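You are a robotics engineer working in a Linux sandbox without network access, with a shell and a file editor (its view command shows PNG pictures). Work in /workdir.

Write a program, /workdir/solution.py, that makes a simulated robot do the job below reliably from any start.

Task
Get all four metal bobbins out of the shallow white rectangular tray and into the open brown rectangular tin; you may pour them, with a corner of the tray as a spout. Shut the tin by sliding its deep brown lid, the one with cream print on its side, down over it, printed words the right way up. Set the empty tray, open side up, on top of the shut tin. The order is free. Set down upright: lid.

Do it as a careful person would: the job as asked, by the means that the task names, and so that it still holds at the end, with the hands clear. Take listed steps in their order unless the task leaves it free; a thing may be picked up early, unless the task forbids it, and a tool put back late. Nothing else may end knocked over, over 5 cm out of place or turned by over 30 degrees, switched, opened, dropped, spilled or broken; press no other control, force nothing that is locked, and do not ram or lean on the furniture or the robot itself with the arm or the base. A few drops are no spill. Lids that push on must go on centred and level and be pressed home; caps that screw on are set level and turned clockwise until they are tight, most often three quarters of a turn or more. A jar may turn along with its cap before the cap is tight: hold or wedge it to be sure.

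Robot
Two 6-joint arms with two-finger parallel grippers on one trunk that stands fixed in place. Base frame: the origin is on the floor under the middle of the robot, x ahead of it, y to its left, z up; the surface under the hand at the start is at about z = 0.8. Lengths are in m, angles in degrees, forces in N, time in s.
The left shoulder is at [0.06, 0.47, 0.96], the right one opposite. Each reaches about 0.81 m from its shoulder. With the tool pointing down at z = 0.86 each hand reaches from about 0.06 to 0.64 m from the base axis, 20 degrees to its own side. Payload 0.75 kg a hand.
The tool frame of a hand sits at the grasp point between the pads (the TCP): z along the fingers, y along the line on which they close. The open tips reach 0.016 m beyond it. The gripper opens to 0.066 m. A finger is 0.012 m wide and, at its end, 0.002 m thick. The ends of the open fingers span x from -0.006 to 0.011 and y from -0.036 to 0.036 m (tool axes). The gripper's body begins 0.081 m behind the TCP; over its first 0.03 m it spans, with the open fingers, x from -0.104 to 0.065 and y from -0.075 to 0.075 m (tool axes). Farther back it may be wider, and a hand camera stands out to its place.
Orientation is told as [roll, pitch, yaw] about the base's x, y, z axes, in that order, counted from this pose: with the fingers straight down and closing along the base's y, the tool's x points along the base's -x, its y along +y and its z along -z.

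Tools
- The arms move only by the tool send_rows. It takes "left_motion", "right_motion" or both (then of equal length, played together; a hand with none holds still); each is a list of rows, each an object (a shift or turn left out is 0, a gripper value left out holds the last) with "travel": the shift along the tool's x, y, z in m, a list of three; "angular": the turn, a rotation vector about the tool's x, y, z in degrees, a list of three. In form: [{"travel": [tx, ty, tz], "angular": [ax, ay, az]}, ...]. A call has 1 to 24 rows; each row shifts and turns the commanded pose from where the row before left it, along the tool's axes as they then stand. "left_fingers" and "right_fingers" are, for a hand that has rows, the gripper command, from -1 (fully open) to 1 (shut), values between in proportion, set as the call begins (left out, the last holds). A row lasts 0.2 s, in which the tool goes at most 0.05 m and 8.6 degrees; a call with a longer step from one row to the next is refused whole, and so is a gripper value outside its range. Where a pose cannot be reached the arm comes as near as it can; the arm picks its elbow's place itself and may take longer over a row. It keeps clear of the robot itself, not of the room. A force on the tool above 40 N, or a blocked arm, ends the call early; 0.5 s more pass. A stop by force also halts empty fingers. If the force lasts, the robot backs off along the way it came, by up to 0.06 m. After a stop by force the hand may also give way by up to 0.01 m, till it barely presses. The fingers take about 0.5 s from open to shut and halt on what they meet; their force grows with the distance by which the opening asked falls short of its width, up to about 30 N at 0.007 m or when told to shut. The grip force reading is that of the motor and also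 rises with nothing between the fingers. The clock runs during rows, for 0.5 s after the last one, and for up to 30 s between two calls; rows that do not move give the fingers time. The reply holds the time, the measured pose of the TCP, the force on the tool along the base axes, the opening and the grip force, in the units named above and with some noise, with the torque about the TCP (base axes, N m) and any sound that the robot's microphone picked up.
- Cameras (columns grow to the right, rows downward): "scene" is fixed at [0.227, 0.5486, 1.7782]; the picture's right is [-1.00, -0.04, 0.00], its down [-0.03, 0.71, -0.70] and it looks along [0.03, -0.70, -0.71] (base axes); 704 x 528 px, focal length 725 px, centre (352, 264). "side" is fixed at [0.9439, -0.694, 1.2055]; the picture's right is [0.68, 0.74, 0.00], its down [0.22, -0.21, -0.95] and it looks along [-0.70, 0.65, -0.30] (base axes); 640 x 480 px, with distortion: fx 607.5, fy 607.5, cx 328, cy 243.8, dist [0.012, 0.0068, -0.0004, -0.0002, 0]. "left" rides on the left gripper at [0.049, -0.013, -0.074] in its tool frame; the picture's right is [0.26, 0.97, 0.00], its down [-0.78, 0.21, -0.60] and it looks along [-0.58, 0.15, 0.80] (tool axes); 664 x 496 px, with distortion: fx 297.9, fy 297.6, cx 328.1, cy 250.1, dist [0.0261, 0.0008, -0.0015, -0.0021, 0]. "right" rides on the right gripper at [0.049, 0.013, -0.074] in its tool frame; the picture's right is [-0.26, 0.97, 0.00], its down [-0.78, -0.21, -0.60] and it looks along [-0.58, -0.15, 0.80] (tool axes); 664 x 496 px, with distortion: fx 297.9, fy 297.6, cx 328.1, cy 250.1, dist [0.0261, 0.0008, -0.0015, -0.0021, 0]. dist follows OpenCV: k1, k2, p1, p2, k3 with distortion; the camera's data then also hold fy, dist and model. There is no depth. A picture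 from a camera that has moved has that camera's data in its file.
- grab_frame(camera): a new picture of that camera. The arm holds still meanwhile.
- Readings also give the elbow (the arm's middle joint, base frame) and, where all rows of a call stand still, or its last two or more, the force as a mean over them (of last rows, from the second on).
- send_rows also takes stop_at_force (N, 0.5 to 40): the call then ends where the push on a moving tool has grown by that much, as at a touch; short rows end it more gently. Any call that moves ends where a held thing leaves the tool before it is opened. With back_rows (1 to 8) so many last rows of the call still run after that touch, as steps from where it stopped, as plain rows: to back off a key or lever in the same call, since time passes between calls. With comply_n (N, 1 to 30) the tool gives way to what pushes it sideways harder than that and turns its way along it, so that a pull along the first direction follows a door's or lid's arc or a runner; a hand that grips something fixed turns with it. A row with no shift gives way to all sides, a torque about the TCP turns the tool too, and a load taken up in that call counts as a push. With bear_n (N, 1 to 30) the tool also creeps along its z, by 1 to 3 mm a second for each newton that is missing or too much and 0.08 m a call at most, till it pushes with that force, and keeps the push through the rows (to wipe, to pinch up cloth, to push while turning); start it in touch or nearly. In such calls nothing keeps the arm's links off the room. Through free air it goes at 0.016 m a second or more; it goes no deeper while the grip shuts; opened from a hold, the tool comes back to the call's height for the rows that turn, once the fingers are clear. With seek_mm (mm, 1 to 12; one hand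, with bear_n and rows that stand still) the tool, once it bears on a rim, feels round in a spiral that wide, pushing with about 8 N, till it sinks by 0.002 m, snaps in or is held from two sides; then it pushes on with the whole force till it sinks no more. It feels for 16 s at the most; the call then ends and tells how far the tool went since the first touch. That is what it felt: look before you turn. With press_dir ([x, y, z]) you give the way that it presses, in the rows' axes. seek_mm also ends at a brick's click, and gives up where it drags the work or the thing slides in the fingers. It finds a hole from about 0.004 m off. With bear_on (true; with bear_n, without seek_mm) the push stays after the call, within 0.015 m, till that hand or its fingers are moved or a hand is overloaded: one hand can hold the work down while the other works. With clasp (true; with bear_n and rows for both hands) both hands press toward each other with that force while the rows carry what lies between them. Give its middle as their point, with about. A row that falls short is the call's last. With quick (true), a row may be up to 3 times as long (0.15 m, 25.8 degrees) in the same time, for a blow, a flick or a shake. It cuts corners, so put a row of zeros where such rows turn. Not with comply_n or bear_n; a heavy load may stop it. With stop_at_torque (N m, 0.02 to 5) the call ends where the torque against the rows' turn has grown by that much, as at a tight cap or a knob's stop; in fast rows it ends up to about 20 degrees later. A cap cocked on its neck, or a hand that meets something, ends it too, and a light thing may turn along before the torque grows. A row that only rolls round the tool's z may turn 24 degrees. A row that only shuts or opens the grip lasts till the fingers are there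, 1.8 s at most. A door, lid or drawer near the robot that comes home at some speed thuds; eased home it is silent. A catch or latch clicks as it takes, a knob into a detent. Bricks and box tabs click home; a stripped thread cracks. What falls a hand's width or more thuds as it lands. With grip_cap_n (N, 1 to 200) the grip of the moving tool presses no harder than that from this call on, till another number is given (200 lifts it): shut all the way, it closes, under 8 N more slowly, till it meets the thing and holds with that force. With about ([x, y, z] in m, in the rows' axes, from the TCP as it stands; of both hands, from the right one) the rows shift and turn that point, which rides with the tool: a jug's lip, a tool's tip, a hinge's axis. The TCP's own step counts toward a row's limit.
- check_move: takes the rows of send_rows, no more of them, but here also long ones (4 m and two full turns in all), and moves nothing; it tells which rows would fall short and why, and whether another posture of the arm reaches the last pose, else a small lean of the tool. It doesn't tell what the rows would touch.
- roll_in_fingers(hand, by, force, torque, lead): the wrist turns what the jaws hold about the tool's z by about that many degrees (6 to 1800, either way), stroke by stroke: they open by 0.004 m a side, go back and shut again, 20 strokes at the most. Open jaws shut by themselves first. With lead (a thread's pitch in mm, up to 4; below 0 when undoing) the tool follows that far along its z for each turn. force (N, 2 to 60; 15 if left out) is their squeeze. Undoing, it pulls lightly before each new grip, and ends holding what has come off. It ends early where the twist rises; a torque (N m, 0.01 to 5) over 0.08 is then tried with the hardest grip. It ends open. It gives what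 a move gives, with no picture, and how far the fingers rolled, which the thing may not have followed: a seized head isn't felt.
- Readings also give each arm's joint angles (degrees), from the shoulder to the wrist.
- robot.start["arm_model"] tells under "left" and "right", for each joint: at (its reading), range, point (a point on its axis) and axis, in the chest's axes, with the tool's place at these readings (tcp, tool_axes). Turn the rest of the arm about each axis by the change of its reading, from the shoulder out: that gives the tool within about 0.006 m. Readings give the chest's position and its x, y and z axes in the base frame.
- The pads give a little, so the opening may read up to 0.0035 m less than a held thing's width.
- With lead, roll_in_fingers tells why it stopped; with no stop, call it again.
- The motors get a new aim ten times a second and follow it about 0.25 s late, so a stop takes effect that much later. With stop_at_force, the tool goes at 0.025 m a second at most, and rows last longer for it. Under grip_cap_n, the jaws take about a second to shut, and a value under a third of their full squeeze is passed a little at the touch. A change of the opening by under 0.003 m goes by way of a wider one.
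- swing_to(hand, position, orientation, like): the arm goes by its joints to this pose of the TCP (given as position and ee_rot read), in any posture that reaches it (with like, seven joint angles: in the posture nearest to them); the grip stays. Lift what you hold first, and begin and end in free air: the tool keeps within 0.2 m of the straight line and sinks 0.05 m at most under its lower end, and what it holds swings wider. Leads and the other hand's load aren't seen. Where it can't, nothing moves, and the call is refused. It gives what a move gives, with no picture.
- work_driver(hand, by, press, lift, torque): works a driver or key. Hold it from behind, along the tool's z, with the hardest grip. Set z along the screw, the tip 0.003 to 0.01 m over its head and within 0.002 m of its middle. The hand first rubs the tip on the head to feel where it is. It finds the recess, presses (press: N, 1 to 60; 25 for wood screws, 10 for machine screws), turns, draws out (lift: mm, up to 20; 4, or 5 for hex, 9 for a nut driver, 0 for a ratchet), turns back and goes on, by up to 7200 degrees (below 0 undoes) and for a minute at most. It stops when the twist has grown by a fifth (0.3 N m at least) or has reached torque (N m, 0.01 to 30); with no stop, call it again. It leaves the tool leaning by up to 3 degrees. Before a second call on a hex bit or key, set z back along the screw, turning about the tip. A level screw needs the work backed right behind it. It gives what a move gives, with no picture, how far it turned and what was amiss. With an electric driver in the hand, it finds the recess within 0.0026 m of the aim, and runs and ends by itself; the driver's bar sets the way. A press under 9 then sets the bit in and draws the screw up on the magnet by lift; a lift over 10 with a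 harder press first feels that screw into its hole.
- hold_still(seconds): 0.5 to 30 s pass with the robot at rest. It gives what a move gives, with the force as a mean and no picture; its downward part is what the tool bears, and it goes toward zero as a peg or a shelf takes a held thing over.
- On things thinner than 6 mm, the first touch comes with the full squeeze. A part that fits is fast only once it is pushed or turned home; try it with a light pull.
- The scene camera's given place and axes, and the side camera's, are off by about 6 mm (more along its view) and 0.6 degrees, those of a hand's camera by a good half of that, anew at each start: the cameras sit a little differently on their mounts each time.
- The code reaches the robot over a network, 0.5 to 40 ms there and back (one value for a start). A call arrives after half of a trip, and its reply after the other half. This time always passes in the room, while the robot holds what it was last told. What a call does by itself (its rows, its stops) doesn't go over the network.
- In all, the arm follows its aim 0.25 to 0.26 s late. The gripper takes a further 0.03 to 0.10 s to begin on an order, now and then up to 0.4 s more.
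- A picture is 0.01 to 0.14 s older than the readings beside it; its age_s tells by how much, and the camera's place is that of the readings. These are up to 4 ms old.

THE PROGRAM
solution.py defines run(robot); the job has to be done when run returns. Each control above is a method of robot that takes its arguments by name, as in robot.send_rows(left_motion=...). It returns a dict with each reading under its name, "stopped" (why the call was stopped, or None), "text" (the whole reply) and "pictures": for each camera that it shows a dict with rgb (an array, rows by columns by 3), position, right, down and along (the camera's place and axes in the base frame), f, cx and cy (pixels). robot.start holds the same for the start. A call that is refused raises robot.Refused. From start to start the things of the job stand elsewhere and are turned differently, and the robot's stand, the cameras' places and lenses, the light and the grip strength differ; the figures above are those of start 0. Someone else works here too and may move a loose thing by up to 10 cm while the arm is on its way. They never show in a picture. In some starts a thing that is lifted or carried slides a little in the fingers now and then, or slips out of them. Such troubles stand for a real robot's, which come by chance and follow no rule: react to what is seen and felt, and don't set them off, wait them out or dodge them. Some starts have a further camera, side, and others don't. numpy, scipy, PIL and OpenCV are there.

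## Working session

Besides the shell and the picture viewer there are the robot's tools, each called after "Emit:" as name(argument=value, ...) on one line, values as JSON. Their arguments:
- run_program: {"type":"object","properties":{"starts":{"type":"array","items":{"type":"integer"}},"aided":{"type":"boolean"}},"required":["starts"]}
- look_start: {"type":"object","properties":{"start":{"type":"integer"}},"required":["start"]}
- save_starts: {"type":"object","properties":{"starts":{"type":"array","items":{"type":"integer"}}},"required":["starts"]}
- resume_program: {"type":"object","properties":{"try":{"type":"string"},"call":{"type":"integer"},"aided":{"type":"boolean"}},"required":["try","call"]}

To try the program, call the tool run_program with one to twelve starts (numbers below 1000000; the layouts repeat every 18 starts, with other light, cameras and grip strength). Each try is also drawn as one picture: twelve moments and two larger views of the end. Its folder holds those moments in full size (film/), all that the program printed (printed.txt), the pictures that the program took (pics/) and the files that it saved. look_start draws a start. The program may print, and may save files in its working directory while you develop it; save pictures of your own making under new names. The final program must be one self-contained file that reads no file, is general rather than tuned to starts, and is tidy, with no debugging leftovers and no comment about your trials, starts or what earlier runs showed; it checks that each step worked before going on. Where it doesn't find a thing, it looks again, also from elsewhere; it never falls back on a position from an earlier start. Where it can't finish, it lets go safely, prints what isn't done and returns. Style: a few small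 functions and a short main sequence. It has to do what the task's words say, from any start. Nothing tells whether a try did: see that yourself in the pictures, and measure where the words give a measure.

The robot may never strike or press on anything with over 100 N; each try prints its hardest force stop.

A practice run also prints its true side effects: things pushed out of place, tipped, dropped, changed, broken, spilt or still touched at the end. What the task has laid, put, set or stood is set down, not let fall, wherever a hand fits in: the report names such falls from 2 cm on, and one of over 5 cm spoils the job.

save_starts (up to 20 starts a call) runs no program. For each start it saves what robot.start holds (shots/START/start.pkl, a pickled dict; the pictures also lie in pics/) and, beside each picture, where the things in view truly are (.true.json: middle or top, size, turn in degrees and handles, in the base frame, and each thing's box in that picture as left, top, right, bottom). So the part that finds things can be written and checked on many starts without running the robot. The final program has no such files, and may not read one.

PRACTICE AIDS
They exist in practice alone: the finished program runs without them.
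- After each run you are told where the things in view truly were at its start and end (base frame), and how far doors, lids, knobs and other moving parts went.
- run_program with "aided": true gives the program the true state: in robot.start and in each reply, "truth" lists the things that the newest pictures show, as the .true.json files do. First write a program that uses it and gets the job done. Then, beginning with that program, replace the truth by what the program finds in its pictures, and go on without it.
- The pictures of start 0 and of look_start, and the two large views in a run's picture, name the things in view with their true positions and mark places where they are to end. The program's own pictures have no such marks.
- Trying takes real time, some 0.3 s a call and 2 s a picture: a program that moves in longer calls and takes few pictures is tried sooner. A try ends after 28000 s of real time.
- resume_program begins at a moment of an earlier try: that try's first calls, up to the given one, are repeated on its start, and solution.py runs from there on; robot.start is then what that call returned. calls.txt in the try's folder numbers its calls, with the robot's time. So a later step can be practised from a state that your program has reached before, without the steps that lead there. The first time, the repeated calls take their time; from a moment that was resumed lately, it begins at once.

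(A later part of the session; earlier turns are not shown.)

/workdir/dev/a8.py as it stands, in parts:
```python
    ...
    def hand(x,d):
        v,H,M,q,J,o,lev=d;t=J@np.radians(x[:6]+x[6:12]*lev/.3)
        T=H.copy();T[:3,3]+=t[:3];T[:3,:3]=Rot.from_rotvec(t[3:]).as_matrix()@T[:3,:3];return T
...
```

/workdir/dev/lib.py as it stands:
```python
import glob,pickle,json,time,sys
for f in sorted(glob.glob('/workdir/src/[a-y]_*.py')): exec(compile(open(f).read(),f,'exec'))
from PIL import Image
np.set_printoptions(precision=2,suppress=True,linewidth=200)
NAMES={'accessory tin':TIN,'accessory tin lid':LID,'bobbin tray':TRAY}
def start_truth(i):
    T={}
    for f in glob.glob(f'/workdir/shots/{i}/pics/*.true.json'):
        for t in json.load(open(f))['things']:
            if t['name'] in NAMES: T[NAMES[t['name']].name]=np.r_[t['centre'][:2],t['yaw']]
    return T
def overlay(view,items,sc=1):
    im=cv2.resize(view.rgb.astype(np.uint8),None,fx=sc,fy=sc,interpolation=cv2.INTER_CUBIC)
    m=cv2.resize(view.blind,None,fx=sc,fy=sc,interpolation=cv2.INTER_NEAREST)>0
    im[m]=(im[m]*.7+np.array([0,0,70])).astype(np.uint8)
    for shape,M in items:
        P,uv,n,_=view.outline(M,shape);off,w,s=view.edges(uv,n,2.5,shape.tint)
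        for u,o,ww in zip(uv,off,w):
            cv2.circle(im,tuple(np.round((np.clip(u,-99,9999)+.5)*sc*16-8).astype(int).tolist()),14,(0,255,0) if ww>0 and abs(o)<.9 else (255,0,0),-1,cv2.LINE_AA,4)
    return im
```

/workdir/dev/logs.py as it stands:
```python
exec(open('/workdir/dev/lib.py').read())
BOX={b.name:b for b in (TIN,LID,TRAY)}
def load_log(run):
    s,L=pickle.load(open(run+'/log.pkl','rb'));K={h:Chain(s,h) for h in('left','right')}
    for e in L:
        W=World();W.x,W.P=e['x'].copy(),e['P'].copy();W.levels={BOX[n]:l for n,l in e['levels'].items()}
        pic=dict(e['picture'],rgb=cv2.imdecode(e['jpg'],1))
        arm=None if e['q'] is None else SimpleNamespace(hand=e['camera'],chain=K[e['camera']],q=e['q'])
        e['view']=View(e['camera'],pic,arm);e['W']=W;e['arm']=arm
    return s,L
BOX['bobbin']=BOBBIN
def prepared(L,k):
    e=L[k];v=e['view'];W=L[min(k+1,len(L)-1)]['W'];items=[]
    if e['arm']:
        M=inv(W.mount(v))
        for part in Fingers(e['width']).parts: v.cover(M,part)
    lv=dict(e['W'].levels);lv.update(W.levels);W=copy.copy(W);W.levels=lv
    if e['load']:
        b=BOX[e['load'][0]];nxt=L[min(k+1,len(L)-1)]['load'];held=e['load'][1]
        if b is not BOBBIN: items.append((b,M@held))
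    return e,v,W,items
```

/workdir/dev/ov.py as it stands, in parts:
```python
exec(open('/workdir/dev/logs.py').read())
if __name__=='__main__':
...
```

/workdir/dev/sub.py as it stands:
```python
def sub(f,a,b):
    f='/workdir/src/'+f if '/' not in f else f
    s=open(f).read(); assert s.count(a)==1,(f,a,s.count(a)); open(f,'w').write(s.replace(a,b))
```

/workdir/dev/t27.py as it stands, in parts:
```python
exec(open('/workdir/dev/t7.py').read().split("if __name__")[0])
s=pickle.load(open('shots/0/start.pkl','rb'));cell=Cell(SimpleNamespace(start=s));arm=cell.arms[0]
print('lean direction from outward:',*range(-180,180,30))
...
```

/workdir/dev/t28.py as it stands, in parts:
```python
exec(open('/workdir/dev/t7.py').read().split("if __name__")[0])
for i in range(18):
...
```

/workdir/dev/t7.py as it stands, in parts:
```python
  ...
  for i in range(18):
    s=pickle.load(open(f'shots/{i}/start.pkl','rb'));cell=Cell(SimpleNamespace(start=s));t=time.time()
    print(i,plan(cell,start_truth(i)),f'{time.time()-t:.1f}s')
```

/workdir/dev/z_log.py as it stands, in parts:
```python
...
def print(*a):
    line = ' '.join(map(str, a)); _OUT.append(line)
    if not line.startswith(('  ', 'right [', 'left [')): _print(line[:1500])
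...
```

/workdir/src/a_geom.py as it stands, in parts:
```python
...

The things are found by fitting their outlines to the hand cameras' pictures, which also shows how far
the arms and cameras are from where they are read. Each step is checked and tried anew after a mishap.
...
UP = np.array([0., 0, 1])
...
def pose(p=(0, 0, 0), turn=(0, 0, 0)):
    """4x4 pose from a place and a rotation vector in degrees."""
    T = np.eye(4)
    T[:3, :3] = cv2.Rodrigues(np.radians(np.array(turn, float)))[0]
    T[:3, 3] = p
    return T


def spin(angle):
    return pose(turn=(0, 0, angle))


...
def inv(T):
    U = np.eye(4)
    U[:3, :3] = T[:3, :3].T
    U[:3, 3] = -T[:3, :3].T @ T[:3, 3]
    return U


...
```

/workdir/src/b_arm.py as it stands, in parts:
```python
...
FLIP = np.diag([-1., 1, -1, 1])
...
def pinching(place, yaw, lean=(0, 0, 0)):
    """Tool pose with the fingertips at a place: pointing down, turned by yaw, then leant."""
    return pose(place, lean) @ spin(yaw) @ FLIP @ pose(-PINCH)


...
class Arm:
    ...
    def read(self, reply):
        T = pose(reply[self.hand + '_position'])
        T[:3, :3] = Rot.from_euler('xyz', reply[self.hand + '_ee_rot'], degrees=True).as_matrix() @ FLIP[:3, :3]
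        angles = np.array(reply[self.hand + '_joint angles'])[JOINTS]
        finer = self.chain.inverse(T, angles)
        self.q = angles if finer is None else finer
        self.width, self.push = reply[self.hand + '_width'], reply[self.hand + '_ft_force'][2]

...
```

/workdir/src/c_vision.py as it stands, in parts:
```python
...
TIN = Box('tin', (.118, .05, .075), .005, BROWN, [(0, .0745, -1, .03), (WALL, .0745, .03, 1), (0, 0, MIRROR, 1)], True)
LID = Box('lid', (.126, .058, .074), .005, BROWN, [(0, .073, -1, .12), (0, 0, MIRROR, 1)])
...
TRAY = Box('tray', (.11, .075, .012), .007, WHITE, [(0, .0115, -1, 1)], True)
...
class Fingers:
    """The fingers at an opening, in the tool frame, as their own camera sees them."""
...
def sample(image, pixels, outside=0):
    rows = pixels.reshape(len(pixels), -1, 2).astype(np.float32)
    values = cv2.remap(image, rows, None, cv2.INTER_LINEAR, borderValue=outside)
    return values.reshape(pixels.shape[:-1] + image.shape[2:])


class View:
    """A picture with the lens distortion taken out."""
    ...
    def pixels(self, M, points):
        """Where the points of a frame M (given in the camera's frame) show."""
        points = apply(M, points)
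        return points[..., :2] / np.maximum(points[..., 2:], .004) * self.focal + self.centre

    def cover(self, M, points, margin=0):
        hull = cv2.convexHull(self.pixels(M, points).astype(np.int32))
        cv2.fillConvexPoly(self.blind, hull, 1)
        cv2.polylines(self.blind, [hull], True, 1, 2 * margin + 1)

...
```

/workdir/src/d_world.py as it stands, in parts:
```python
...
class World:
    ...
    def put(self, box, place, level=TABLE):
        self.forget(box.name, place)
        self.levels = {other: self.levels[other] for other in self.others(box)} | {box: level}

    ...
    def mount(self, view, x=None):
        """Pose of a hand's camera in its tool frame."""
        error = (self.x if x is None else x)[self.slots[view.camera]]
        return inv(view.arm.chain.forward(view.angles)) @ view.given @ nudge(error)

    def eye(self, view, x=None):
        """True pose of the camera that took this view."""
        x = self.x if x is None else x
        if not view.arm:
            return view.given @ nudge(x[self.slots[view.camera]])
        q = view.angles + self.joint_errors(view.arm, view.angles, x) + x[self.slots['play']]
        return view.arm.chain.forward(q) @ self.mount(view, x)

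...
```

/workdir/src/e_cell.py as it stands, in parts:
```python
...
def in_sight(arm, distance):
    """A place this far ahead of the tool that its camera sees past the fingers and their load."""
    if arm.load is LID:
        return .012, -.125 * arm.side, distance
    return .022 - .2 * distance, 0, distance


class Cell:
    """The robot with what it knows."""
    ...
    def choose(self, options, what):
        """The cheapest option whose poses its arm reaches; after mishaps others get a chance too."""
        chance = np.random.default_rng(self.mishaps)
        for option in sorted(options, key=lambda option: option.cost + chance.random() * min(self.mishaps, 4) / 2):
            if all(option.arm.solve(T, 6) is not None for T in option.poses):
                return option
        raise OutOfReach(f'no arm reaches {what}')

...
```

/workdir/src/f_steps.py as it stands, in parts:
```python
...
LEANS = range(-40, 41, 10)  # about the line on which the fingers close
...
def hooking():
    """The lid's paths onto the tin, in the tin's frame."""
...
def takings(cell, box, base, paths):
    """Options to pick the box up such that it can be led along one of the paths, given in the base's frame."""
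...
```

```bash
cd /workdir; cat dev/ov.py | head -20; cat > dev/t26.py <<'E'
exec(open('/workdir/dev/logs.py').read())
s,L=load_log(sys.argv[1]);ims=[]
for k,e in enumerate(L):
    if e['n'] in map(int,sys.argv[2:]):
        e,v,W,items=prepared(L,k)
        if e['load'] and e['load'][0]!='bobbin': v.cover(items[0][1],items[0][0].rims,4)
        im=overlay(v,[(b,inv(W.eye(v))@W.pose(b)) for b in W.levels]);cv2.putText(im,str(e['n']),(5,20),0,.7,(255,255,0),2);ims.append(cv2.resize(im,(498,372)))
while len(ims)%3: ims.append(ims[0]*0)
Image.fromarray(np.vstack([np.hstack(ims[i:i+3]) for i in range(0,len(ims),3)])).save('/tmp/v.png')
E
python3 dev/t26.py runs/025_start183 196 198 200 202 216 218; grep -h "load .* lid change" -A1 runs/01[046]*/debug.txt | grep "spot" | awk '{print $5,$7}' | sort | uniq -c | tr '\n' ';'
```

```text
exec(open('/workdir/dev/logs.py').read())
if __name__=='__main__':
    s,L=load_log(sys.argv[1]);ims=[]
    for k,e in enumerate(L):
        if str(e['n']) in sys.argv[3:]:
            e,v,W,items=prepared(L,k)
            im=overlay(v,items+[(b,inv(W.eye(v))@W.pose(b)) for b in W.levels],1);cv2.putText(im,str(e['n']),(5,20),0,.7,(255,255,0),2);ims.append(cv2.resize(im,(664,496)))
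    while len(ims)%2: ims.append(ims[0]*0)
    Image.fromarray(np.vstack([np.hstack(ims[i:i+2]) for i in range(0,len(ims),2)])).save(sys.argv[2])
      1 False 0.66;      2 False 0.79;      1 False 0.80;      1 True 0.80;      1 True 0.82;      1 True 0.84;      2 True 0.86;      2 True 0.89;      1 True 0.90;      2 True 0.93;      1 True 0.94;      2 True 0.95;      1 True 0.96;      1 True 0.97;      2 True 0.98;     11 True 1.00;
```

View /tmp/v.png

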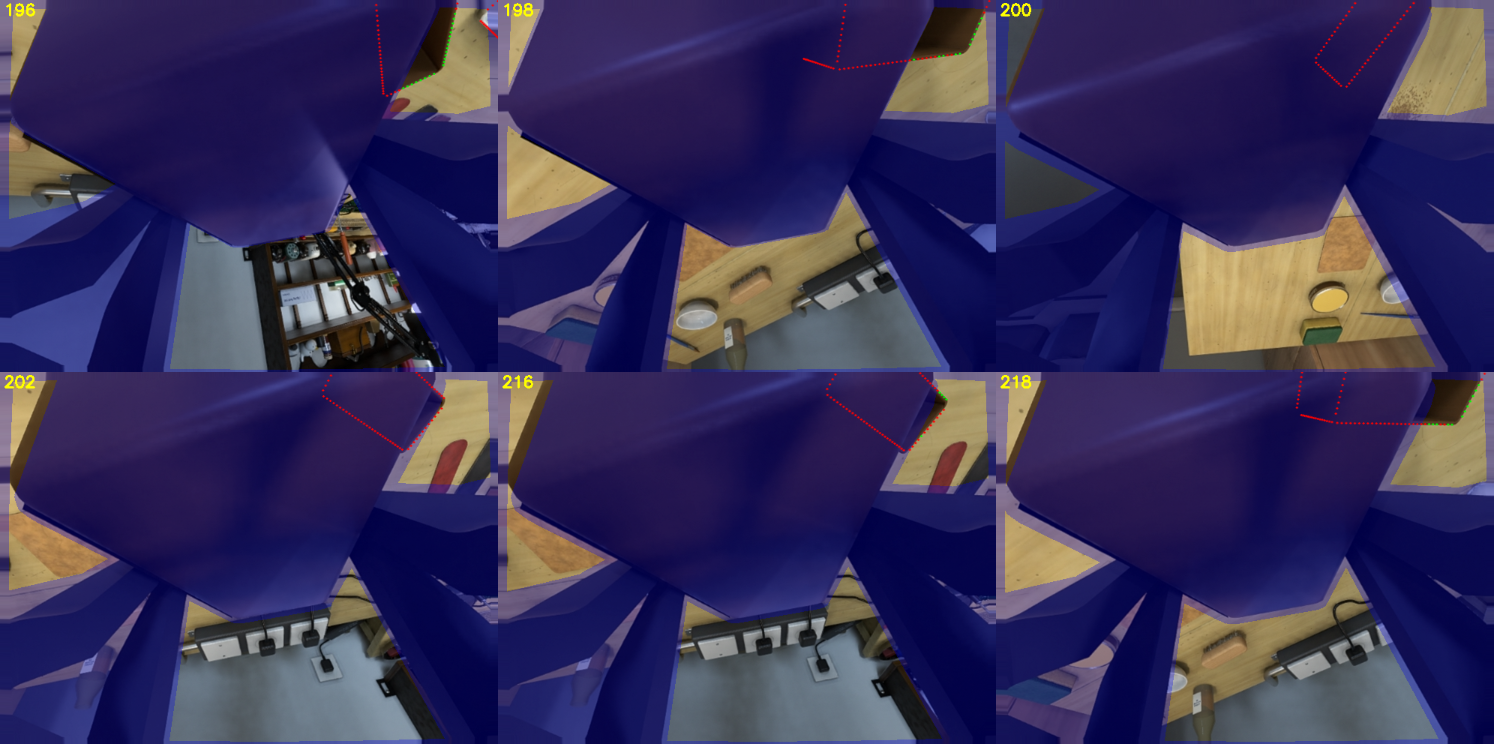

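```bash
cd /workdir; cat > dev/t29.py <<'E'
exec(open('/workdir/dev/t7.py').read().split("if __name__")[0])
s=pickle.load(open('shots/0/start.pkl','rb'));cell=Cell(SimpleNamespace(start=s))
def vis(arm,lean,point,yaws=(-20,0,20)):
    v=View(arm.hand,s['pictures'][arm.hand],arm);M=inv(cell.world.mount(v))
    grip=pinching((0,0,.048),0,(0,lean,0))
    for part in Fingers(.057).parts: v.cover(M,part)
    v.cover(M@inv(grip),LID.rims,4);o=[]
    for yaw in yaws:
        T=pose(point)@inv(pose(turn=(0,lean,0))@FLIP)@spin(yaw)@pose(-TIN.size*UP)
        px=v.pixels(M@T,TIN.rims[len(TIN.rims)//2:]);o.append(1-(sample(v.blind,px,1)>0).mean())
    return np.mean(o)
arm=cell.arms[0]
for lean in LEANS:
    best=max(((vis(arm,lean,(x,y,.125)),x,y) for x in np.arange(-.12,.05,.02) for y in np.arange(-.16,.21,.02)))
    print(lean,'now %.2f'%vis(arm,lean,(.012,.125,.125)),'far %.2f'%vis(arm,lean,(.012,.125,.2)),'best %.2f %.2f %.2f'%best, [round(vis(arm,lean,p),2) for p in((0,.15,.125),(-.02,.16,.125),(.012,.16,.125),(0,.18,.125))])
for i in range(18):
    s=pickle.load(open(f'shots/{i}/start.pkl','rb'));c=Cell(SimpleNamespace(start=s));T=start_truth(i)
    for b in (TIN,LID,TRAY): c.world.put(b,T[b.name])
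    p=c.choose(takings(c,LID,TIN,list(hooking())),'lid');print(i,p.arm.hand[0],round(np.degrees(np.arcsin(p.grip[2,0]))),end=' | ')
print('ref',np.degrees(np.arcsin(pinching((0,0,0),0,(0,20,0))[2,0])))
E
OMP_NUM_THREADS=1 python3 dev/t29.py
```

```text
-40 now 0.35 far 0.18 best 0.58 -0.04 0.18 [np.float64(0.45), np.float64(0.55), np.float64(0.51), np.float64(0.43)]
-30 now 0.36 far 0.17 best 0.64 -0.02 0.14 [np.float64(0.53), np.float64(0.59), np.float64(0.5), np.float64(0.43)]
-20 now 0.47 far 0.34 best 0.60 -0.02 0.16 [np.float64(0.53), np.float64(0.6), np.float64(0.49), np.float64(0.43)]
-10 now 0.52 far 0.44 best 0.53 0.00 0.14 [np.float64(0.53), np.float64(0.35), np.float64(0.44), np.float64(0.42)]
0 now 0.52 far 0.46 best 0.61 0.02 -0.16 [np.float64(0.53), np.float64(0.22), np.float64(0.43), np.float64(0.37)]
10 now 0.52 far 0.53 best 0.85 0.02 -0.16 [np.float64(0.49), np.float64(0.15), np.float64(0.42), np.float64(0.34)]
20 now 0.52 far 0.53 best 0.93 0.02 -0.16 [np.float64(0.46), np.float64(0.15), np.float64(0.36), np.float64(0.33)]
30 now 0.53 far 0.53 best 1.00 0.04 -0.14 [np.float64(0.42), np.float64(0.16), np.float64(0.35), np.float64(0.22)]
40 now 0.53 far 0.54 best 1.00 0.04 -0.14 [np.float64(0.41), np.float64(0.22), np.float64(0.32), np.float64(0.18)]
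0 r 0 | 1 r 0 | 2 r -10 | 3 r -30 | 4 r -10 | 5 r 0 | 6 r 0 | 7 r -20 | 8 r -20 | 9 r -20 | 10 r 0 | 11 r 0 | 12 r 0 | 13 r 0 | 14 r 0 | 15 r 0 | 16 r 0 | 17 r 0 | ref 20.0
```

```bash
cd /workdir; python3 - <<'E'
exec(open('/workdir/dev/sub.py').read())
sub('e_cell.py','''    if arm.load is LID:
        return .012, -.125 * arm.side, distance
    return .022 - .2 * distance, 0, distance
''','''    if arm.load is not LID:
        return .022 - .2 * distance, 0, distance
    swung = np.clip(-3 * arm.held[0, 2], 0, 1)  # the lid's end toward the camera
    camera = np.array([.049, -.013 * arm.side, -.074])
    sight = np.array([-.186 - .16 * swung, -(.563 + .15 * swung) * arm.side, 1])
    return camera + sight * (distance - camera[2])
''')
E
awk 'length>120{print FILENAME":"FNR": "$0}' src/*.py; sh dev/build.sh; rm -rf src_v6; cp -r src src_v6
```

```text
1415 solution.py
```

Emit:
run_program(starts=[201,205,206,207,198,199,200,202,203,204,208,209])

```text
start 201: the program ran to its end; ended at 364 s after 244 calls; force stops 0; side effects: none; picture: runs/026_start201/film.png
truly, at the start (base frame, m): full bobbin middle [0.363, 0.26, 0.809], turned -90.0 degrees; accessory tin middle [0.441, 0.055, 0.837], turned 59.0 degrees; empty bobbin middle [0.363, 0.21, 0.809], turned -90.0 degrees; empty bobbin middle [0.397, 0.21, 0.809], turned -90.0 degrees; full bobbin middle [0.397, 0.26, 0.809], turned -90.0 degrees; accessory tin lid middle [0.382, -0.185, 0.837], turned -98.0 degrees; bobbin tray middle [0.38, 0.235, 0.806], turned -90.0 degrees; leather tab middle [0.56, 0.24, 0.801], turned -83.0 degrees; leather strap middle [0.575, 0.3, 0.801], turned -95.0 degrees; leather strap middle [0.58, 0.36, 0.801], turned -86.0 degrees; heavy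 thread spool middle [0.67, 0.2, 0.822], turned -90.0 degrees
truly, at the end (base frame, m): accessory tin middle [0.45, 0.058, 0.837], turned 59.0 degrees; accessory tin lid middle [0.45, 0.058, 0.842], turned -120.0 degrees; bobbin tray middle [0.448, 0.056, 0.885], turned -120.0 degrees; leather wax tin middle [0.56, -0.45, 0.811], turned -90.0 degrees; leather strap middle [0.58, 0.36, 0.801], turned -86.0 degrees; leather strap middle [0.575, 0.3, 0.801], turned -95.0 degrees; leather panel middle [0.57, -0.3, 0.801], turned -87.0 degrees; sponge middle [0.57, -0.58, 0.816]; leather tab middle [0.56, 0.24, 0.801], turned -83.0 degrees
stopped in row 2 (right hand): the held thing left the tool; the commanded pose is now the measured one
real 641 cpu 64 calls 244

start 205: the program ran to its end; ended at 377 s after 245 calls; force stops 0; side effects: none; picture: runs/026_start205/film.png
truly, at the start (base frame, m): full bobbin middle [0.293, 0.135, 0.809], turned -90.0 degrees; accessory tin middle [0.421, 0.003, 0.837], turned -110.0 degrees; empty bobbin middle [0.293, 0.085, 0.809], turned -90.0 degrees; empty bobbin middle [0.327, 0.085, 0.809], turned -90.0 degrees; full bobbin middle [0.327, 0.135, 0.809], turned -90.0 degrees; accessory tin lid middle [0.392, -0.233, 0.837], turned 134.0 degrees; bobbin tray middle [0.31, 0.11, 0.806], turned -90.0 degrees; leather tab middle [0.49, 0.115, 0.801], turned -83.0 degrees; leather strap middle [0.505, 0.175, 0.801], turned -95.0 degrees; leather strap middle [0.51, 0.235, 0.801], turned -86.0 degrees; heavy thread spool middle [0.6, 0.075, 0.822], turned -90.0 degrees
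truly, at the end (base frame, m): accessory tin middle [0.418, 0.011, 0.837], turned -109.0 degrees; accessory tin lid middle [0.418, 0.012, 0.842], turned -109.0 degrees; bobbin tray middle [0.42, 0.014, 0.885], turned -109.0 degrees; leather strap middle [0.51, 0.235, 0.801], turned -86.0 degrees; leather wax tin middle [0.61, -0.5, 0.811], turned -90.0 degrees; leather panel middle [0.62, -0.35, 0.801], turned -87.0 degrees; leather strap middle [0.505, 0.175, 0.801], turned -95.0 degrees
the fingers missed the lid
the lid has been moved
real 662 cpu 64 calls 245

start 206: the program ran to its end; ended at 377 s after 248 calls; force stops 0; side effects: none; picture: runs/026_start206/film.png
truly, at the start (base frame, m): full bobbin middle [0.363, 0.186, 0.809], turned -90.0 degrees; accessory tin middle [0.399, 0.031, 0.837], turned 89.0 degrees; empty bobbin middle [0.363, 0.136, 0.809], turned -90.0 degrees; empty bobbin middle [0.397, 0.136, 0.809], turned -90.0 degrees; full bobbin middle [0.397, 0.186, 0.809], turned -90.0 degrees; accessory tin lid middle [0.404, -0.162, 0.837], turned 115.0 degrees; bobbin tray middle [0.38, 0.161, 0.806], turned -90.0 degrees; leather tab middle [0.56, 0.166, 0.801], turned -83.0 degrees; leather strap middle [0.575, 0.226, 0.801], turned -95.0 degrees; leather strap middle [0.58, 0.286, 0.801], turned -86.0 degrees; heavy thread spool middle [0.67, 0.126, 0.822], turned -90.0 degrees
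truly, at the end (base frame, m): accessory tin lid middle [0.407, 0.039, 0.842], turned 89.0 degrees; bobbin tray middle [0.408, 0.038, 0.885], turned -91.0 degrees; leather wax tin middle [0.56, -0.5, 0.811], turned -90.0 degrees; leather panel middle [0.57, -0.35, 0.801], turned -87.0 degrees; leather strap middle [0.58, 0.286, 0.801], turned -86.0 degrees; sponge middle [0.57, -0.63, 0.816]; leather strap middle [0.575, 0.226, 0.801], turned -95.0 degrees
the fingers missed the bobbin
real 638 cpu 65 calls 248

start 207: the program ran to its end; ended at 342 s after 233 calls; force stops 0; side effects: none; picture: runs/026_start207/film.png
truly, at the start (base frame, m): full bobbin middle [0.363, 0.206, 0.809], turned -90.0 degrees; accessory tin middle [0.433, -0.012, 0.837], turned -171.0 degrees; empty bobbin middle [0.363, 0.156, 0.809], turned -90.0 degrees; empty bobbin middle [0.397, 0.156, 0.809], turned -90.0 degrees; full bobbin middle [0.397, 0.206, 0.809], turned -90.0 degrees; accessory tin lid middle [0.398, -0.2, 0.837], turned -147.0 degrees; bobbin tray middle [0.38, 0.181, 0.806], turned -90.0 degrees; leather tab middle [0.56, 0.186, 0.801], turned -83.0 degrees; leather strap middle [0.575, 0.246, 0.801], turned -95.0 degrees; leather strap middle [0.58, 0.306, 0.801], turned -86.0 degrees; heavy thread spool middle [0.67, 0.146, 0.822], turned -90.0 degrees
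truly, at the end (base frame, m): accessory tin middle [0.428, -0.005, 0.837], turned -171.0 degrees; accessory tin lid middle [0.427, -0.004, 0.842], turned -171.0 degrees; bobbin tray middle [0.428, -0.007, 0.885], turned -171.0 degrees; leather panel middle [0.57, -0.4, 0.801], turned -87.0 degrees; leather wax tin middle [0.56, -0.55, 0.811], turned -90.0 degrees; leather strap middle [0.58, 0.306, 0.801], turned -86.0 degrees; leather strap middle [0.575, 0.246, 0.801], turned -95.0 degrees; leather tab middle [0.56, 0.186, 0.801], turned -83.0 degrees
truly, parts that move: knee lever turns from 0 (shut) to 12 (open) degrees: -0 at the start, -0 to -0 on the way, -0 at the end
real 618 cpu 60 calls 233

start 198: the program ran to its end; ended at 326 s after 223 calls; force stops 0; side effects: none; picture: runs/026_start198/film.png
truly, at the start (base frame, m): full bobbin middle [0.363, -0.077, 0.809], turned -90.0 degrees; accessory tin middle [0.324, -0.233, 0.837], turned -105.0 degrees; empty bobbin middle [0.363, -0.127, 0.809], turned -90.0 degrees; empty bobbin middle [0.397, -0.127, 0.809], turned -90.0 degrees; full bobbin middle [0.397, -0.077, 0.809], turned -90.0 degrees; accessory tin lid middle [0.358, -0.46, 0.837], turned -109.0 degrees; bobbin tray middle [0.38, -0.102, 0.806], turned -90.0 degrees; stitch length lever middle [0.775, 0.613, 1.101], turned to 0.0 degrees (shut 0.0, open 56.0); leather panel middle [0.57, -0.4, 0.801], turned -87.0 degrees; leather wax tin middle [0.56, -0.55, 0.811], turned -90.0 degrees; clutch knob middle [0.81, 0.515, 1.038], turned to 0.0 degrees (shut 0.0, open 60.0); folding knee lever arm middle [0.701, 0.578, 0.851], turned to -0.0 degrees (shut 0.0, open 80.0); hand wheel middle [0.81,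 0.534, 1.037], turned to 0.0 degrees (shut 0.0, open 360.0); stitch width slider middle [0.754, 0.691, 1.033], slid to 0.0 (shut 0.0, open 0.062)
truly, at the end (base frame, m): accessory tin middle [0.331, -0.241, 0.837], turned -106.0 degrees; accessory tin lid middle [0.332, -0.24, 0.842], turned -105.0 degrees; bobbin tray middle [0.332, -0.241, 0.885], turned -105.0 degrees; leather panel middle [0.57, -0.4, 0.801], turned -87.0 degrees; leather wax tin middle [0.56, -0.55, 0.811], turned -90.0 degrees
truly, parts that move: stitch length lever turns from 0 (shut) to 56 (open) degrees: 0 at the start, 0 to 0 on the way, 0 at the end; clutch knob turns from 0 (shut) to 60 (open) degrees: 0 at the start, 0 to 0 on the way, 0 at the end; folding knee lever arm turns from 0 (shut) to 80 (open) degrees: -0 at the start, -0 to -0 on the way, -0 at the end; hand wheel turns from 0 (shut) to 360 (open) degrees: 0 at the start, 0 to 0 on the way, 0 at the end; stitch width slider slides from 0 (shut) to 62 (open) mm: 0 at the start, 0 to 0 on the way, 0 at the end
real 582 cpu 63 calls 223

start 199: the program ran to its end; ended at 365 s after 232 calls; force stops 0; side effects: none; picture: runs/026_start199/film.png
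truly, at the start (base frame, m): full bobbin middle [0.265, 0.185, 0.809], turned -90.0 degrees; accessory tin middle [0.357, -0.013, 0.837], turned 59.0 degrees; empty bobbin middle [0.265, 0.135, 0.809], turned -90.0 degrees; empty bobbin middle [0.299, 0.135, 0.809], turned -90.0 degrees; full bobbin middle [0.299, 0.185, 0.809], turned -90.0 degrees; accessory tin lid middle [0.394, -0.229, 0.837], turned 65.0 degrees; bobbin tray middle [0.282, 0.16, 0.806], turned -90.0 degrees; leather tab middle [0.462, 0.165, 0.801], turned -83.0 degrees; leather strap middle [0.477, 0.225, 0.801], turned -95.0 degrees; leather strap middle [0.482, 0.285, 0.801], turned -86.0 degrees; heavy thread spool middle [0.572, 0.125, 0.822], turned -90.0 degrees; leather panel middle [0.57, -0.3, 0.801], turned -87.0 degrees
truly, at the end (base frame, m): accessory tin middle [0.367, -0.012, 0.837], turned 58.0 degrees; accessory tin lid middle [0.367, -0.011, 0.842], turned 59.0 degrees; bobbin tray middle [0.368, -0.014, 0.885], turned -121.0 degrees; leather strap middle [0.482, 0.285, 0.801], turned -86.0 degrees; leather wax tin middle [0.56, -0.45, 0.811], turned -90.0 degrees; leather strap middle [0.477, 0.225, 0.801], turned -95.0 degrees; leather panel middle [0.57, -0.3, 0.801], turned -87.0 degrees; sponge middle [0.57, -0.58, 0.816]; leather tab middle [0.462, 0.165, 0.801], turned -83.0 degrees
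real 623 cpu 61 calls 232

start 200: the program ran to its end; ended at 356 s after 232 calls; force stops 0; side effects: none; picture: runs/026_start200/film.png
truly, at the start (base frame, m): full bobbin middle [0.363, 0.263, 0.809], turned -90.0 degrees; accessory tin middle [0.298, 0.047, 0.837], turned 100.0 degrees; empty bobbin middle [0.363, 0.213, 0.809], turned -90.0 degrees; empty bobbin middle [0.397, 0.213, 0.809], turned -90.0 degrees; full bobbin middle [0.397, 0.263, 0.809], turned -90.0 degrees; accessory tin lid middle [0.482, -0.124, 0.837], turned 78.0 degrees; bobbin tray middle [0.38, 0.238, 0.806], turned -90.0 degrees; leather tab middle [0.56, 0.243, 0.801], turned -83.0 degrees; leather strap middle [0.575, 0.303, 0.801], turned -95.0 degrees; leather strap middle [0.58, 0.363, 0.801], turned -86.0 degrees
truly, at the end (base frame, m): accessory tin middle [0.301, 0.053, 0.837], turned 101.0 degrees; accessory tin lid middle [0.3, 0.053, 0.842], turned 101.0 degrees; bobbin tray middle [0.301, 0.055, 0.885], turned -80.0 degrees; leather wax tin middle [0.56, -0.45, 0.811], turned -90.0 degrees; leather strap middle [0.58, 0.363, 0.801], turned -86.0 degrees; leather strap middle [0.575, 0.303, 0.801], turned -95.0 degrees; sponge middle [0.57, -0.58, 0.816]; leather panel middle [0.57, -0.3, 0.801], turned -87.0 degrees; leather tab middle [0.56, 0.243, 0.801], turned -83.0 degrees
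real 623 cpu 59 calls 232

start 202: the program ran to its end; ended at 350 s after 231 calls; force stops 0; side effects: none; picture: runs/026_start202/film.png
truly, at the start (base frame, m): full bobbin middle [0.363, 0.117, 0.809], turned -90.0 degrees; accessory tin middle [0.432, -0.048, 0.837], turned -150.0 degrees; empty bobbin middle [0.363, 0.067, 0.809], turned -90.0 degrees; empty bobbin middle [0.397, 0.067, 0.809], turned -90.0 degrees; full bobbin middle [0.397, 0.117, 0.809], turned -90.0 degrees; accessory tin lid middle [0.414, -0.22, 0.837], turned 129.0 degrees; bobbin tray middle [0.38, 0.092, 0.806], turned -90.0 degrees; leather tab middle [0.56, 0.097, 0.801], turned -83.0 degrees; leather strap middle [0.575, 0.157, 0.801], turned -95.0 degrees; leather strap middle [0.58, 0.217, 0.801], turned -86.0 degrees
truly, at the end (base frame, m): accessory tin middle [0.434, -0.041, 0.837], turned -150.0 degrees; accessory tin lid middle [0.434, -0.041, 0.842], turned -150.0 degrees; bobbin tray middle [0.436, -0.041, 0.885], turned -149.0 degrees; leather wax tin middle [0.56, -0.4, 0.811], turned -90.0 degrees; sponge middle [0.57, -0.53, 0.816]; leather panel middle [0.57, -0.25, 0.801], turned -87.0 degrees; leather strap middle [0.58, 0.217, 0.801], turned -86.0 degrees
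real 616 cpu 57 calls 231

start 203: the program ran to its end; ended at 371 s after 250 calls; force stops 0; side effects: none; picture: runs/026_start203/film.png
truly, at the start (base frame, m): full bobbin middle [0.363, 0.226, 0.809], turned -90.0 degrees; accessory tin middle [0.365, -0.013, 0.837], turned -28.0 degrees; empty bobbin middle [0.363, 0.176, 0.809], turned -90.0 degrees; empty bobbin middle [0.397, 0.176, 0.809], turned -90.0 degrees; full bobbin middle [0.397, 0.226, 0.809], turned -90.0 degrees; accessory tin lid middle [0.441, -0.279, 0.837], turned -17.0 degrees; bobbin tray middle [0.38, 0.201, 0.806], turned -90.0 degrees; leather tab middle [0.56, 0.206, 0.801], turned -83.0 degrees; leather strap middle [0.575, 0.266, 0.801], turned -95.0 degrees
truly, at the end (base frame, m): accessory tin lid middle [0.367, -0.001, 0.842], turned -28.0 degrees; bobbin tray middle [0.368, -0.002, 0.885], turned 152.0 degrees; leather wax tin middle [0.56, -0.5, 0.811], turned -90.0 degrees; leather panel middle [0.57, -0.35, 0.801], turned -87.0 degrees; leather strap middle [0.58, 0.326, 0.801], turned -86.0 degrees; leather strap middle [0.575, 0.266, 0.801], turned -95.0 degrees; leather tab middle [0.56, 0.206, 0.801], turned -83.0 degrees; sponge middle [0.57, -0.63, 0.816]
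the fingers missed the bobbin
real 655 cpu 64 calls 250

start 204: the program ran to its end; ended at 315 s after 222 calls; force stops 0; side effects: none; picture: runs/026_start204/film.png
truly, at the start (base frame, m): full bobbin middle [0.285, 0.085, 0.809], turned -90.0 degrees; accessory tin middle [0.412, -0.218, 0.837], turned 43.0 degrees; empty bobbin middle [0.285, 0.035, 0.809], turned -90.0 degrees; empty bobbin middle [0.319, 0.035, 0.809], turned -90.0 degrees; full bobbin middle [0.319, 0.085, 0.809], turned -90.0 degrees; accessory tin lid middle [0.343, -0.411, 0.837], turned 17.0 degrees; bobbin tray middle [0.302, 0.06, 0.806], turned -90.0 degrees; leather tab middle [0.482, 0.065, 0.801], turned -83.0 degrees; leather strap middle [0.497, 0.125, 0.801], turned -95.0 degrees; leather strap middle [0.502, 0.185, 0.801], turned -86.0 degrees; heavy thread spool middle [0.592, 0.025, 0.822], turned -90.0 degrees
truly, at the end (base frame, m): full bobbin middle [0.423, -0.217, 0.82], turned -154.0 degrees; accessory tin middle [0.414, -0.227, 0.837], turned 43.0 degrees; empty bobbin middle [0.404, -0.237, 0.809], turned -136.0 degrees; empty bobbin middle [0.424, -0.218, 0.809], turned -137.0 degrees; full bobbin middle [0.402, -0.237, 0.82], turned -167.0 degrees; accessory tin lid middle [0.414, -0.227, 0.842], turned 43.0 degrees; bobbin tray middle [0.415, -0.228, 0.885], turned -137.0 degrees; leather panel middle [0.57, -0.4, 0.801], turned -87.0 degrees; leather wax tin middle [0.56, -0.55, 0.811], turned -90.0 degrees; leather strap middle [0.502, 0.185, 0.801], turned -86.0 degrees
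real 586 cpu 59 calls 222

start 208: the program ran to its end; ended at 310 s after 218 calls; force stops 0; side effects: none; picture: runs/026_start208/film.png
truly, at the start (base frame, m): full bobbin middle [0.413, -0.017, 0.809], turned -90.0 degrees; accessory tin middle [0.37, -0.166, 0.837], turned 148.0 degrees; empty bobbin middle [0.413, -0.067, 0.809], turned -90.0 degrees; empty bobbin middle [0.447, -0.067, 0.809], turned -90.0 degrees; full bobbin middle [0.447, -0.017, 0.809], turned -90.0 degrees; accessory tin lid middle [0.355, -0.31, 0.837], turned -8.0 degrees; bobbin tray middle [0.43, -0.042, 0.806], turned -90.0 degrees; leather tab middle [0.61, -0.037, 0.801], turned -83.0 degrees; leather panel middle [0.62, -0.35, 0.801], turned -87.0 degrees; leather strap middle [0.625, 0.023, 0.801], turned -95.0 degrees; leather strap middle [0.63, 0.083, 0.801], turned -86.0 degrees
truly, at the end (base frame, m): full bobbin middle [0.361, -0.15, 0.82], turned -48.0 degrees; accessory tin middle [0.371, -0.158, 0.837], turned 148.0 degrees; empty bobbin middle [0.361, -0.149, 0.809], turned -32.0 degrees; empty bobbin middle [0.383, -0.165, 0.809], turned -33.0 degrees; full bobbin middle [0.38, -0.169, 0.82], turned -63.0 degrees; accessory tin lid middle [0.371, -0.157, 0.842], turned -32.0 degrees; bobbin tray middle [0.371, -0.158, 0.885], turned 148.0 degrees; leather wax tin middle [0.61, -0.5, 0.811], turned -90.0 degrees; leather panel middle [0.62, -0.35, 0.801], turned -87.0 degrees
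real 560 cpu 56 calls 218

start 209: the program ran to its end; ended at 344 s after 239 calls; force stops 0; side effects: none; picture: runs/026_start209/film.png
truly, at the start (base frame, m): full bobbin middle [0.363, -0.006, 0.809], turned -90.0 degrees; accessory tin middle [0.275, -0.243, 0.837], turned 59.0 degrees; empty bobbin middle [0.363, -0.056, 0.809], turned -90.0 degrees; empty bobbin middle [0.397, -0.056, 0.809], turned -90.0 degrees; full bobbin middle [0.397, -0.006, 0.809], turned -90.0 degrees; accessory tin lid middle [0.467, -0.346, 0.837], turned -88.0 degrees; bobbin tray middle [0.38, -0.031, 0.806], turned -90.0 degrees; leather wax tin middle [0.56, -0.45, 0.811], turned -90.0 degrees; leather panel middle [0.57, -0.3, 0.801], turned -87.0 degrees; clutch knob middle [0.81, 0.615, 1.038], turned to 0.0 degrees (shut 0.0, open 60.0); sponge middle [0.57, -0.58, 0.816]; stitch length lever middle [0.775, 0.713, 1.101], turned to 0.0 degrees (shut 0.0, open 56.0)
truly, at the end (base frame, m): accessory tin middle [0.282, -0.251, 0.837], turned 61.0 degrees; accessory tin lid middle [0.282, -0.251, 0.842], turned -118.0 degrees; bobbin tray middle [0.278, -0.25, 0.885], turned -118.0 degrees; leather wax tin middle [0.56, -0.45, 0.811], turned -90.0 degrees; sponge middle [0.57, -0.58, 0.816]; leather panel middle [0.57, -0.3, 0.801], turned -87.0 degrees
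truly, parts that move: clutch knob turns from 0 (shut) to 60 (open) degrees: 0 at the start, 0 to 0 on the way, 0 at the end; stitch length lever turns from 0 (shut) to 56 (open) degrees: 0 at the start, 0 to 0 on the way, 0 at the end
the fingers missed the bobbin
real 637 cpu 64 calls 239
```

```bash
cd /workdir; ls runs/026_start201/film runs/026_start201/pics | head -30 | tr '\n' ' '; echo; cat runs/026_start201/printed.txt; head -5 runs/026_start201/calls.txt | cut -c1-200; grep -n "bobbins\|grip\|left the tool" runs/026_start201/debug.txt | cut -c1-120; ls runs/026_start201/pics | wc -l; python3 -c "
from PIL import Image;import glob
for f in sorted(glob.glob('runs/026_start201/film/*'))[-3:]+['runs/026_start201/film.png']: print(f,Image.open(f).size)"
```

```text
runs/026_start201/film: 00_0s.png 01_32s.png 02_50s.png 03_72s.png 04_93s.png 05_117s.png 06_141s.png 07_180s.png 08_213s.png 09_264s.png 10_311s.png 11_364s.png  runs/026_start201/pics: 000_left.json 000_left.png 000_right.json 000_right.png 000_scene.json 000_scene.png 000_side.json 000_side.png 004_right.json 004_right.png 007_right.json 007_right.png 011_left.json 011_left.png 014_left.json 
stopped in row 2 (right hand): the held thing left the tool; the commanded pose is now the measured one
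real 641 cpu 64 calls 244
1 5.5 s send_rows
2 9.1 s send_rows
3 9.1 s grab_frame
4 15.6 s send_rows
5 15.6 s grab_frame
7:   bobbins 8 [365. 213.] [399. 213.] [366. 264.] [400. 263.]
17:   bobbins 18 [398. 262.]
24:   grip 26 left 0 -> 0.0197 force 32.9
34:   grip 40 left 0.03 -> 0.0296 force 0.1
40:   bobbins 46 [363. 219.] [397. 219.] [363. 269.]
42:   bobbins 48 [362. 269.]
49:   grip 56 left 0 -> 0.0198 force 33.5
59:   grip 70 left 0.03 -> 0.0296 force 0.1
67:   bobbins 76 [394. 222.] [360. 223.]
69:   bobbins 78 [394. 222.]
76:   grip 86 left 0 -> 0.0198 force 32.9
86:   grip 100 left 0.03 -> 0.0294 force 0.0
92:   bobbins 106 [360. 221.]
94:   bobbins 108 [360. 222.]
101:   grip 116 left 0 -> 0.0199 force 32.5
111:   grip 130 left 0.03 -> 0.0295 force 0.1
117:   bobbins 136
131:   grip 153 right 0 -> 0.0573 force 32.7
135:   !! stopped 158 stopped in row 2 (right hand): the held thing left the tool; the commanded pose is now the measure
136:stopped in row 2 (right hand): the held thing left the tool; the commanded pose is now the measured one
137:   grip 159 right 0.0121 -> 0.0117 force 0.1
145:   grip 169 right 0 -> 0.0571 force 32.9
189:   grip 223 left 0 -> 0.0019 force 32.9
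200:   grip 238 left 0.01 -> 0.0096 force 0.2
88
runs/026_start201/film/09_264s.png (640, 400)
runs/026_start201/film/10_311s.png (640, 400)
runs/026_start201/film/11_364s.png (640, 400)
runs/026_start201/film.png (1280, 1000)
```

View /workdir/runs/026_start201/film.png

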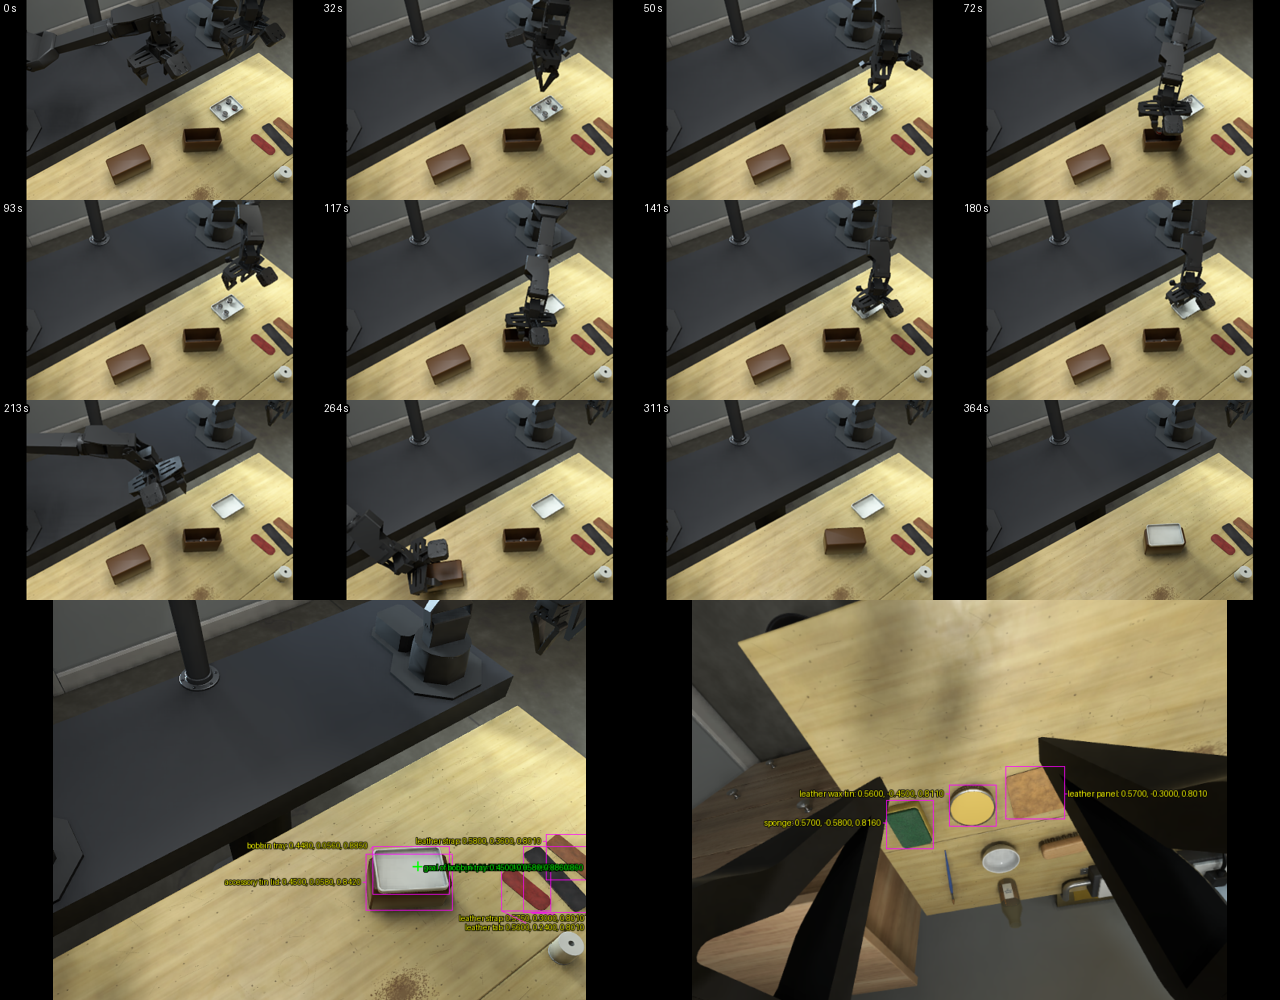

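```bash
cd /workdir; cat > dev/ends.py <<'E'
import sys,glob,numpy as np,cv2
ims=[]
for run in sys.argv[1:]:
    im=cv2.imread(sorted(glob.glob(run+'/film/*.png'))[-1])[:,54:586];im=cv2.resize(im,(400,300),interpolation=cv2.INTER_AREA)
    cv2.putText(im,run.split('start')[-1],(5,22),0,.7,(0,255,255),2);ims.append(im)
while len(ims)%4: ims.append(ims[0]*0)
cv2.imwrite('/tmp/ends.png',np.vstack([np.hstack(ims[i:i+4]) for i in range(0,len(ims),4)]))
E
cat > dev/intin.py <<'E'
exec(open('/workdir/dev/logs.py').read())
ims=[]
for run in sys.argv[1:]:
    s,L=load_log(run);k=max(k for k,e in enumerate(L) if e['load'] and e['load'][0]=='bobbin')
    v=L[k]['view'];im=(255*(v.rgb.clip(0,255)/255)**.55).astype(np.uint8)[20:350,110:550];im=cv2.resize(im,(400,300))
    cv2.putText(im,run.split('start')[-1],(5,22),0,.7,(255,255,0),2);ims.append(im)
while len(ims)%4: ims.append(ims[0]*0)
Image.fromarray(np.vstack([np.hstack(ims[i:i+4]) for i in range(0,len(ims),4)])).save('/tmp/intin.png')
E
python3 dev/ends.py runs/026*; OMP_NUM_THREADS=1 python3 dev/intin.py runs/026*
```

```text
(no output)
```

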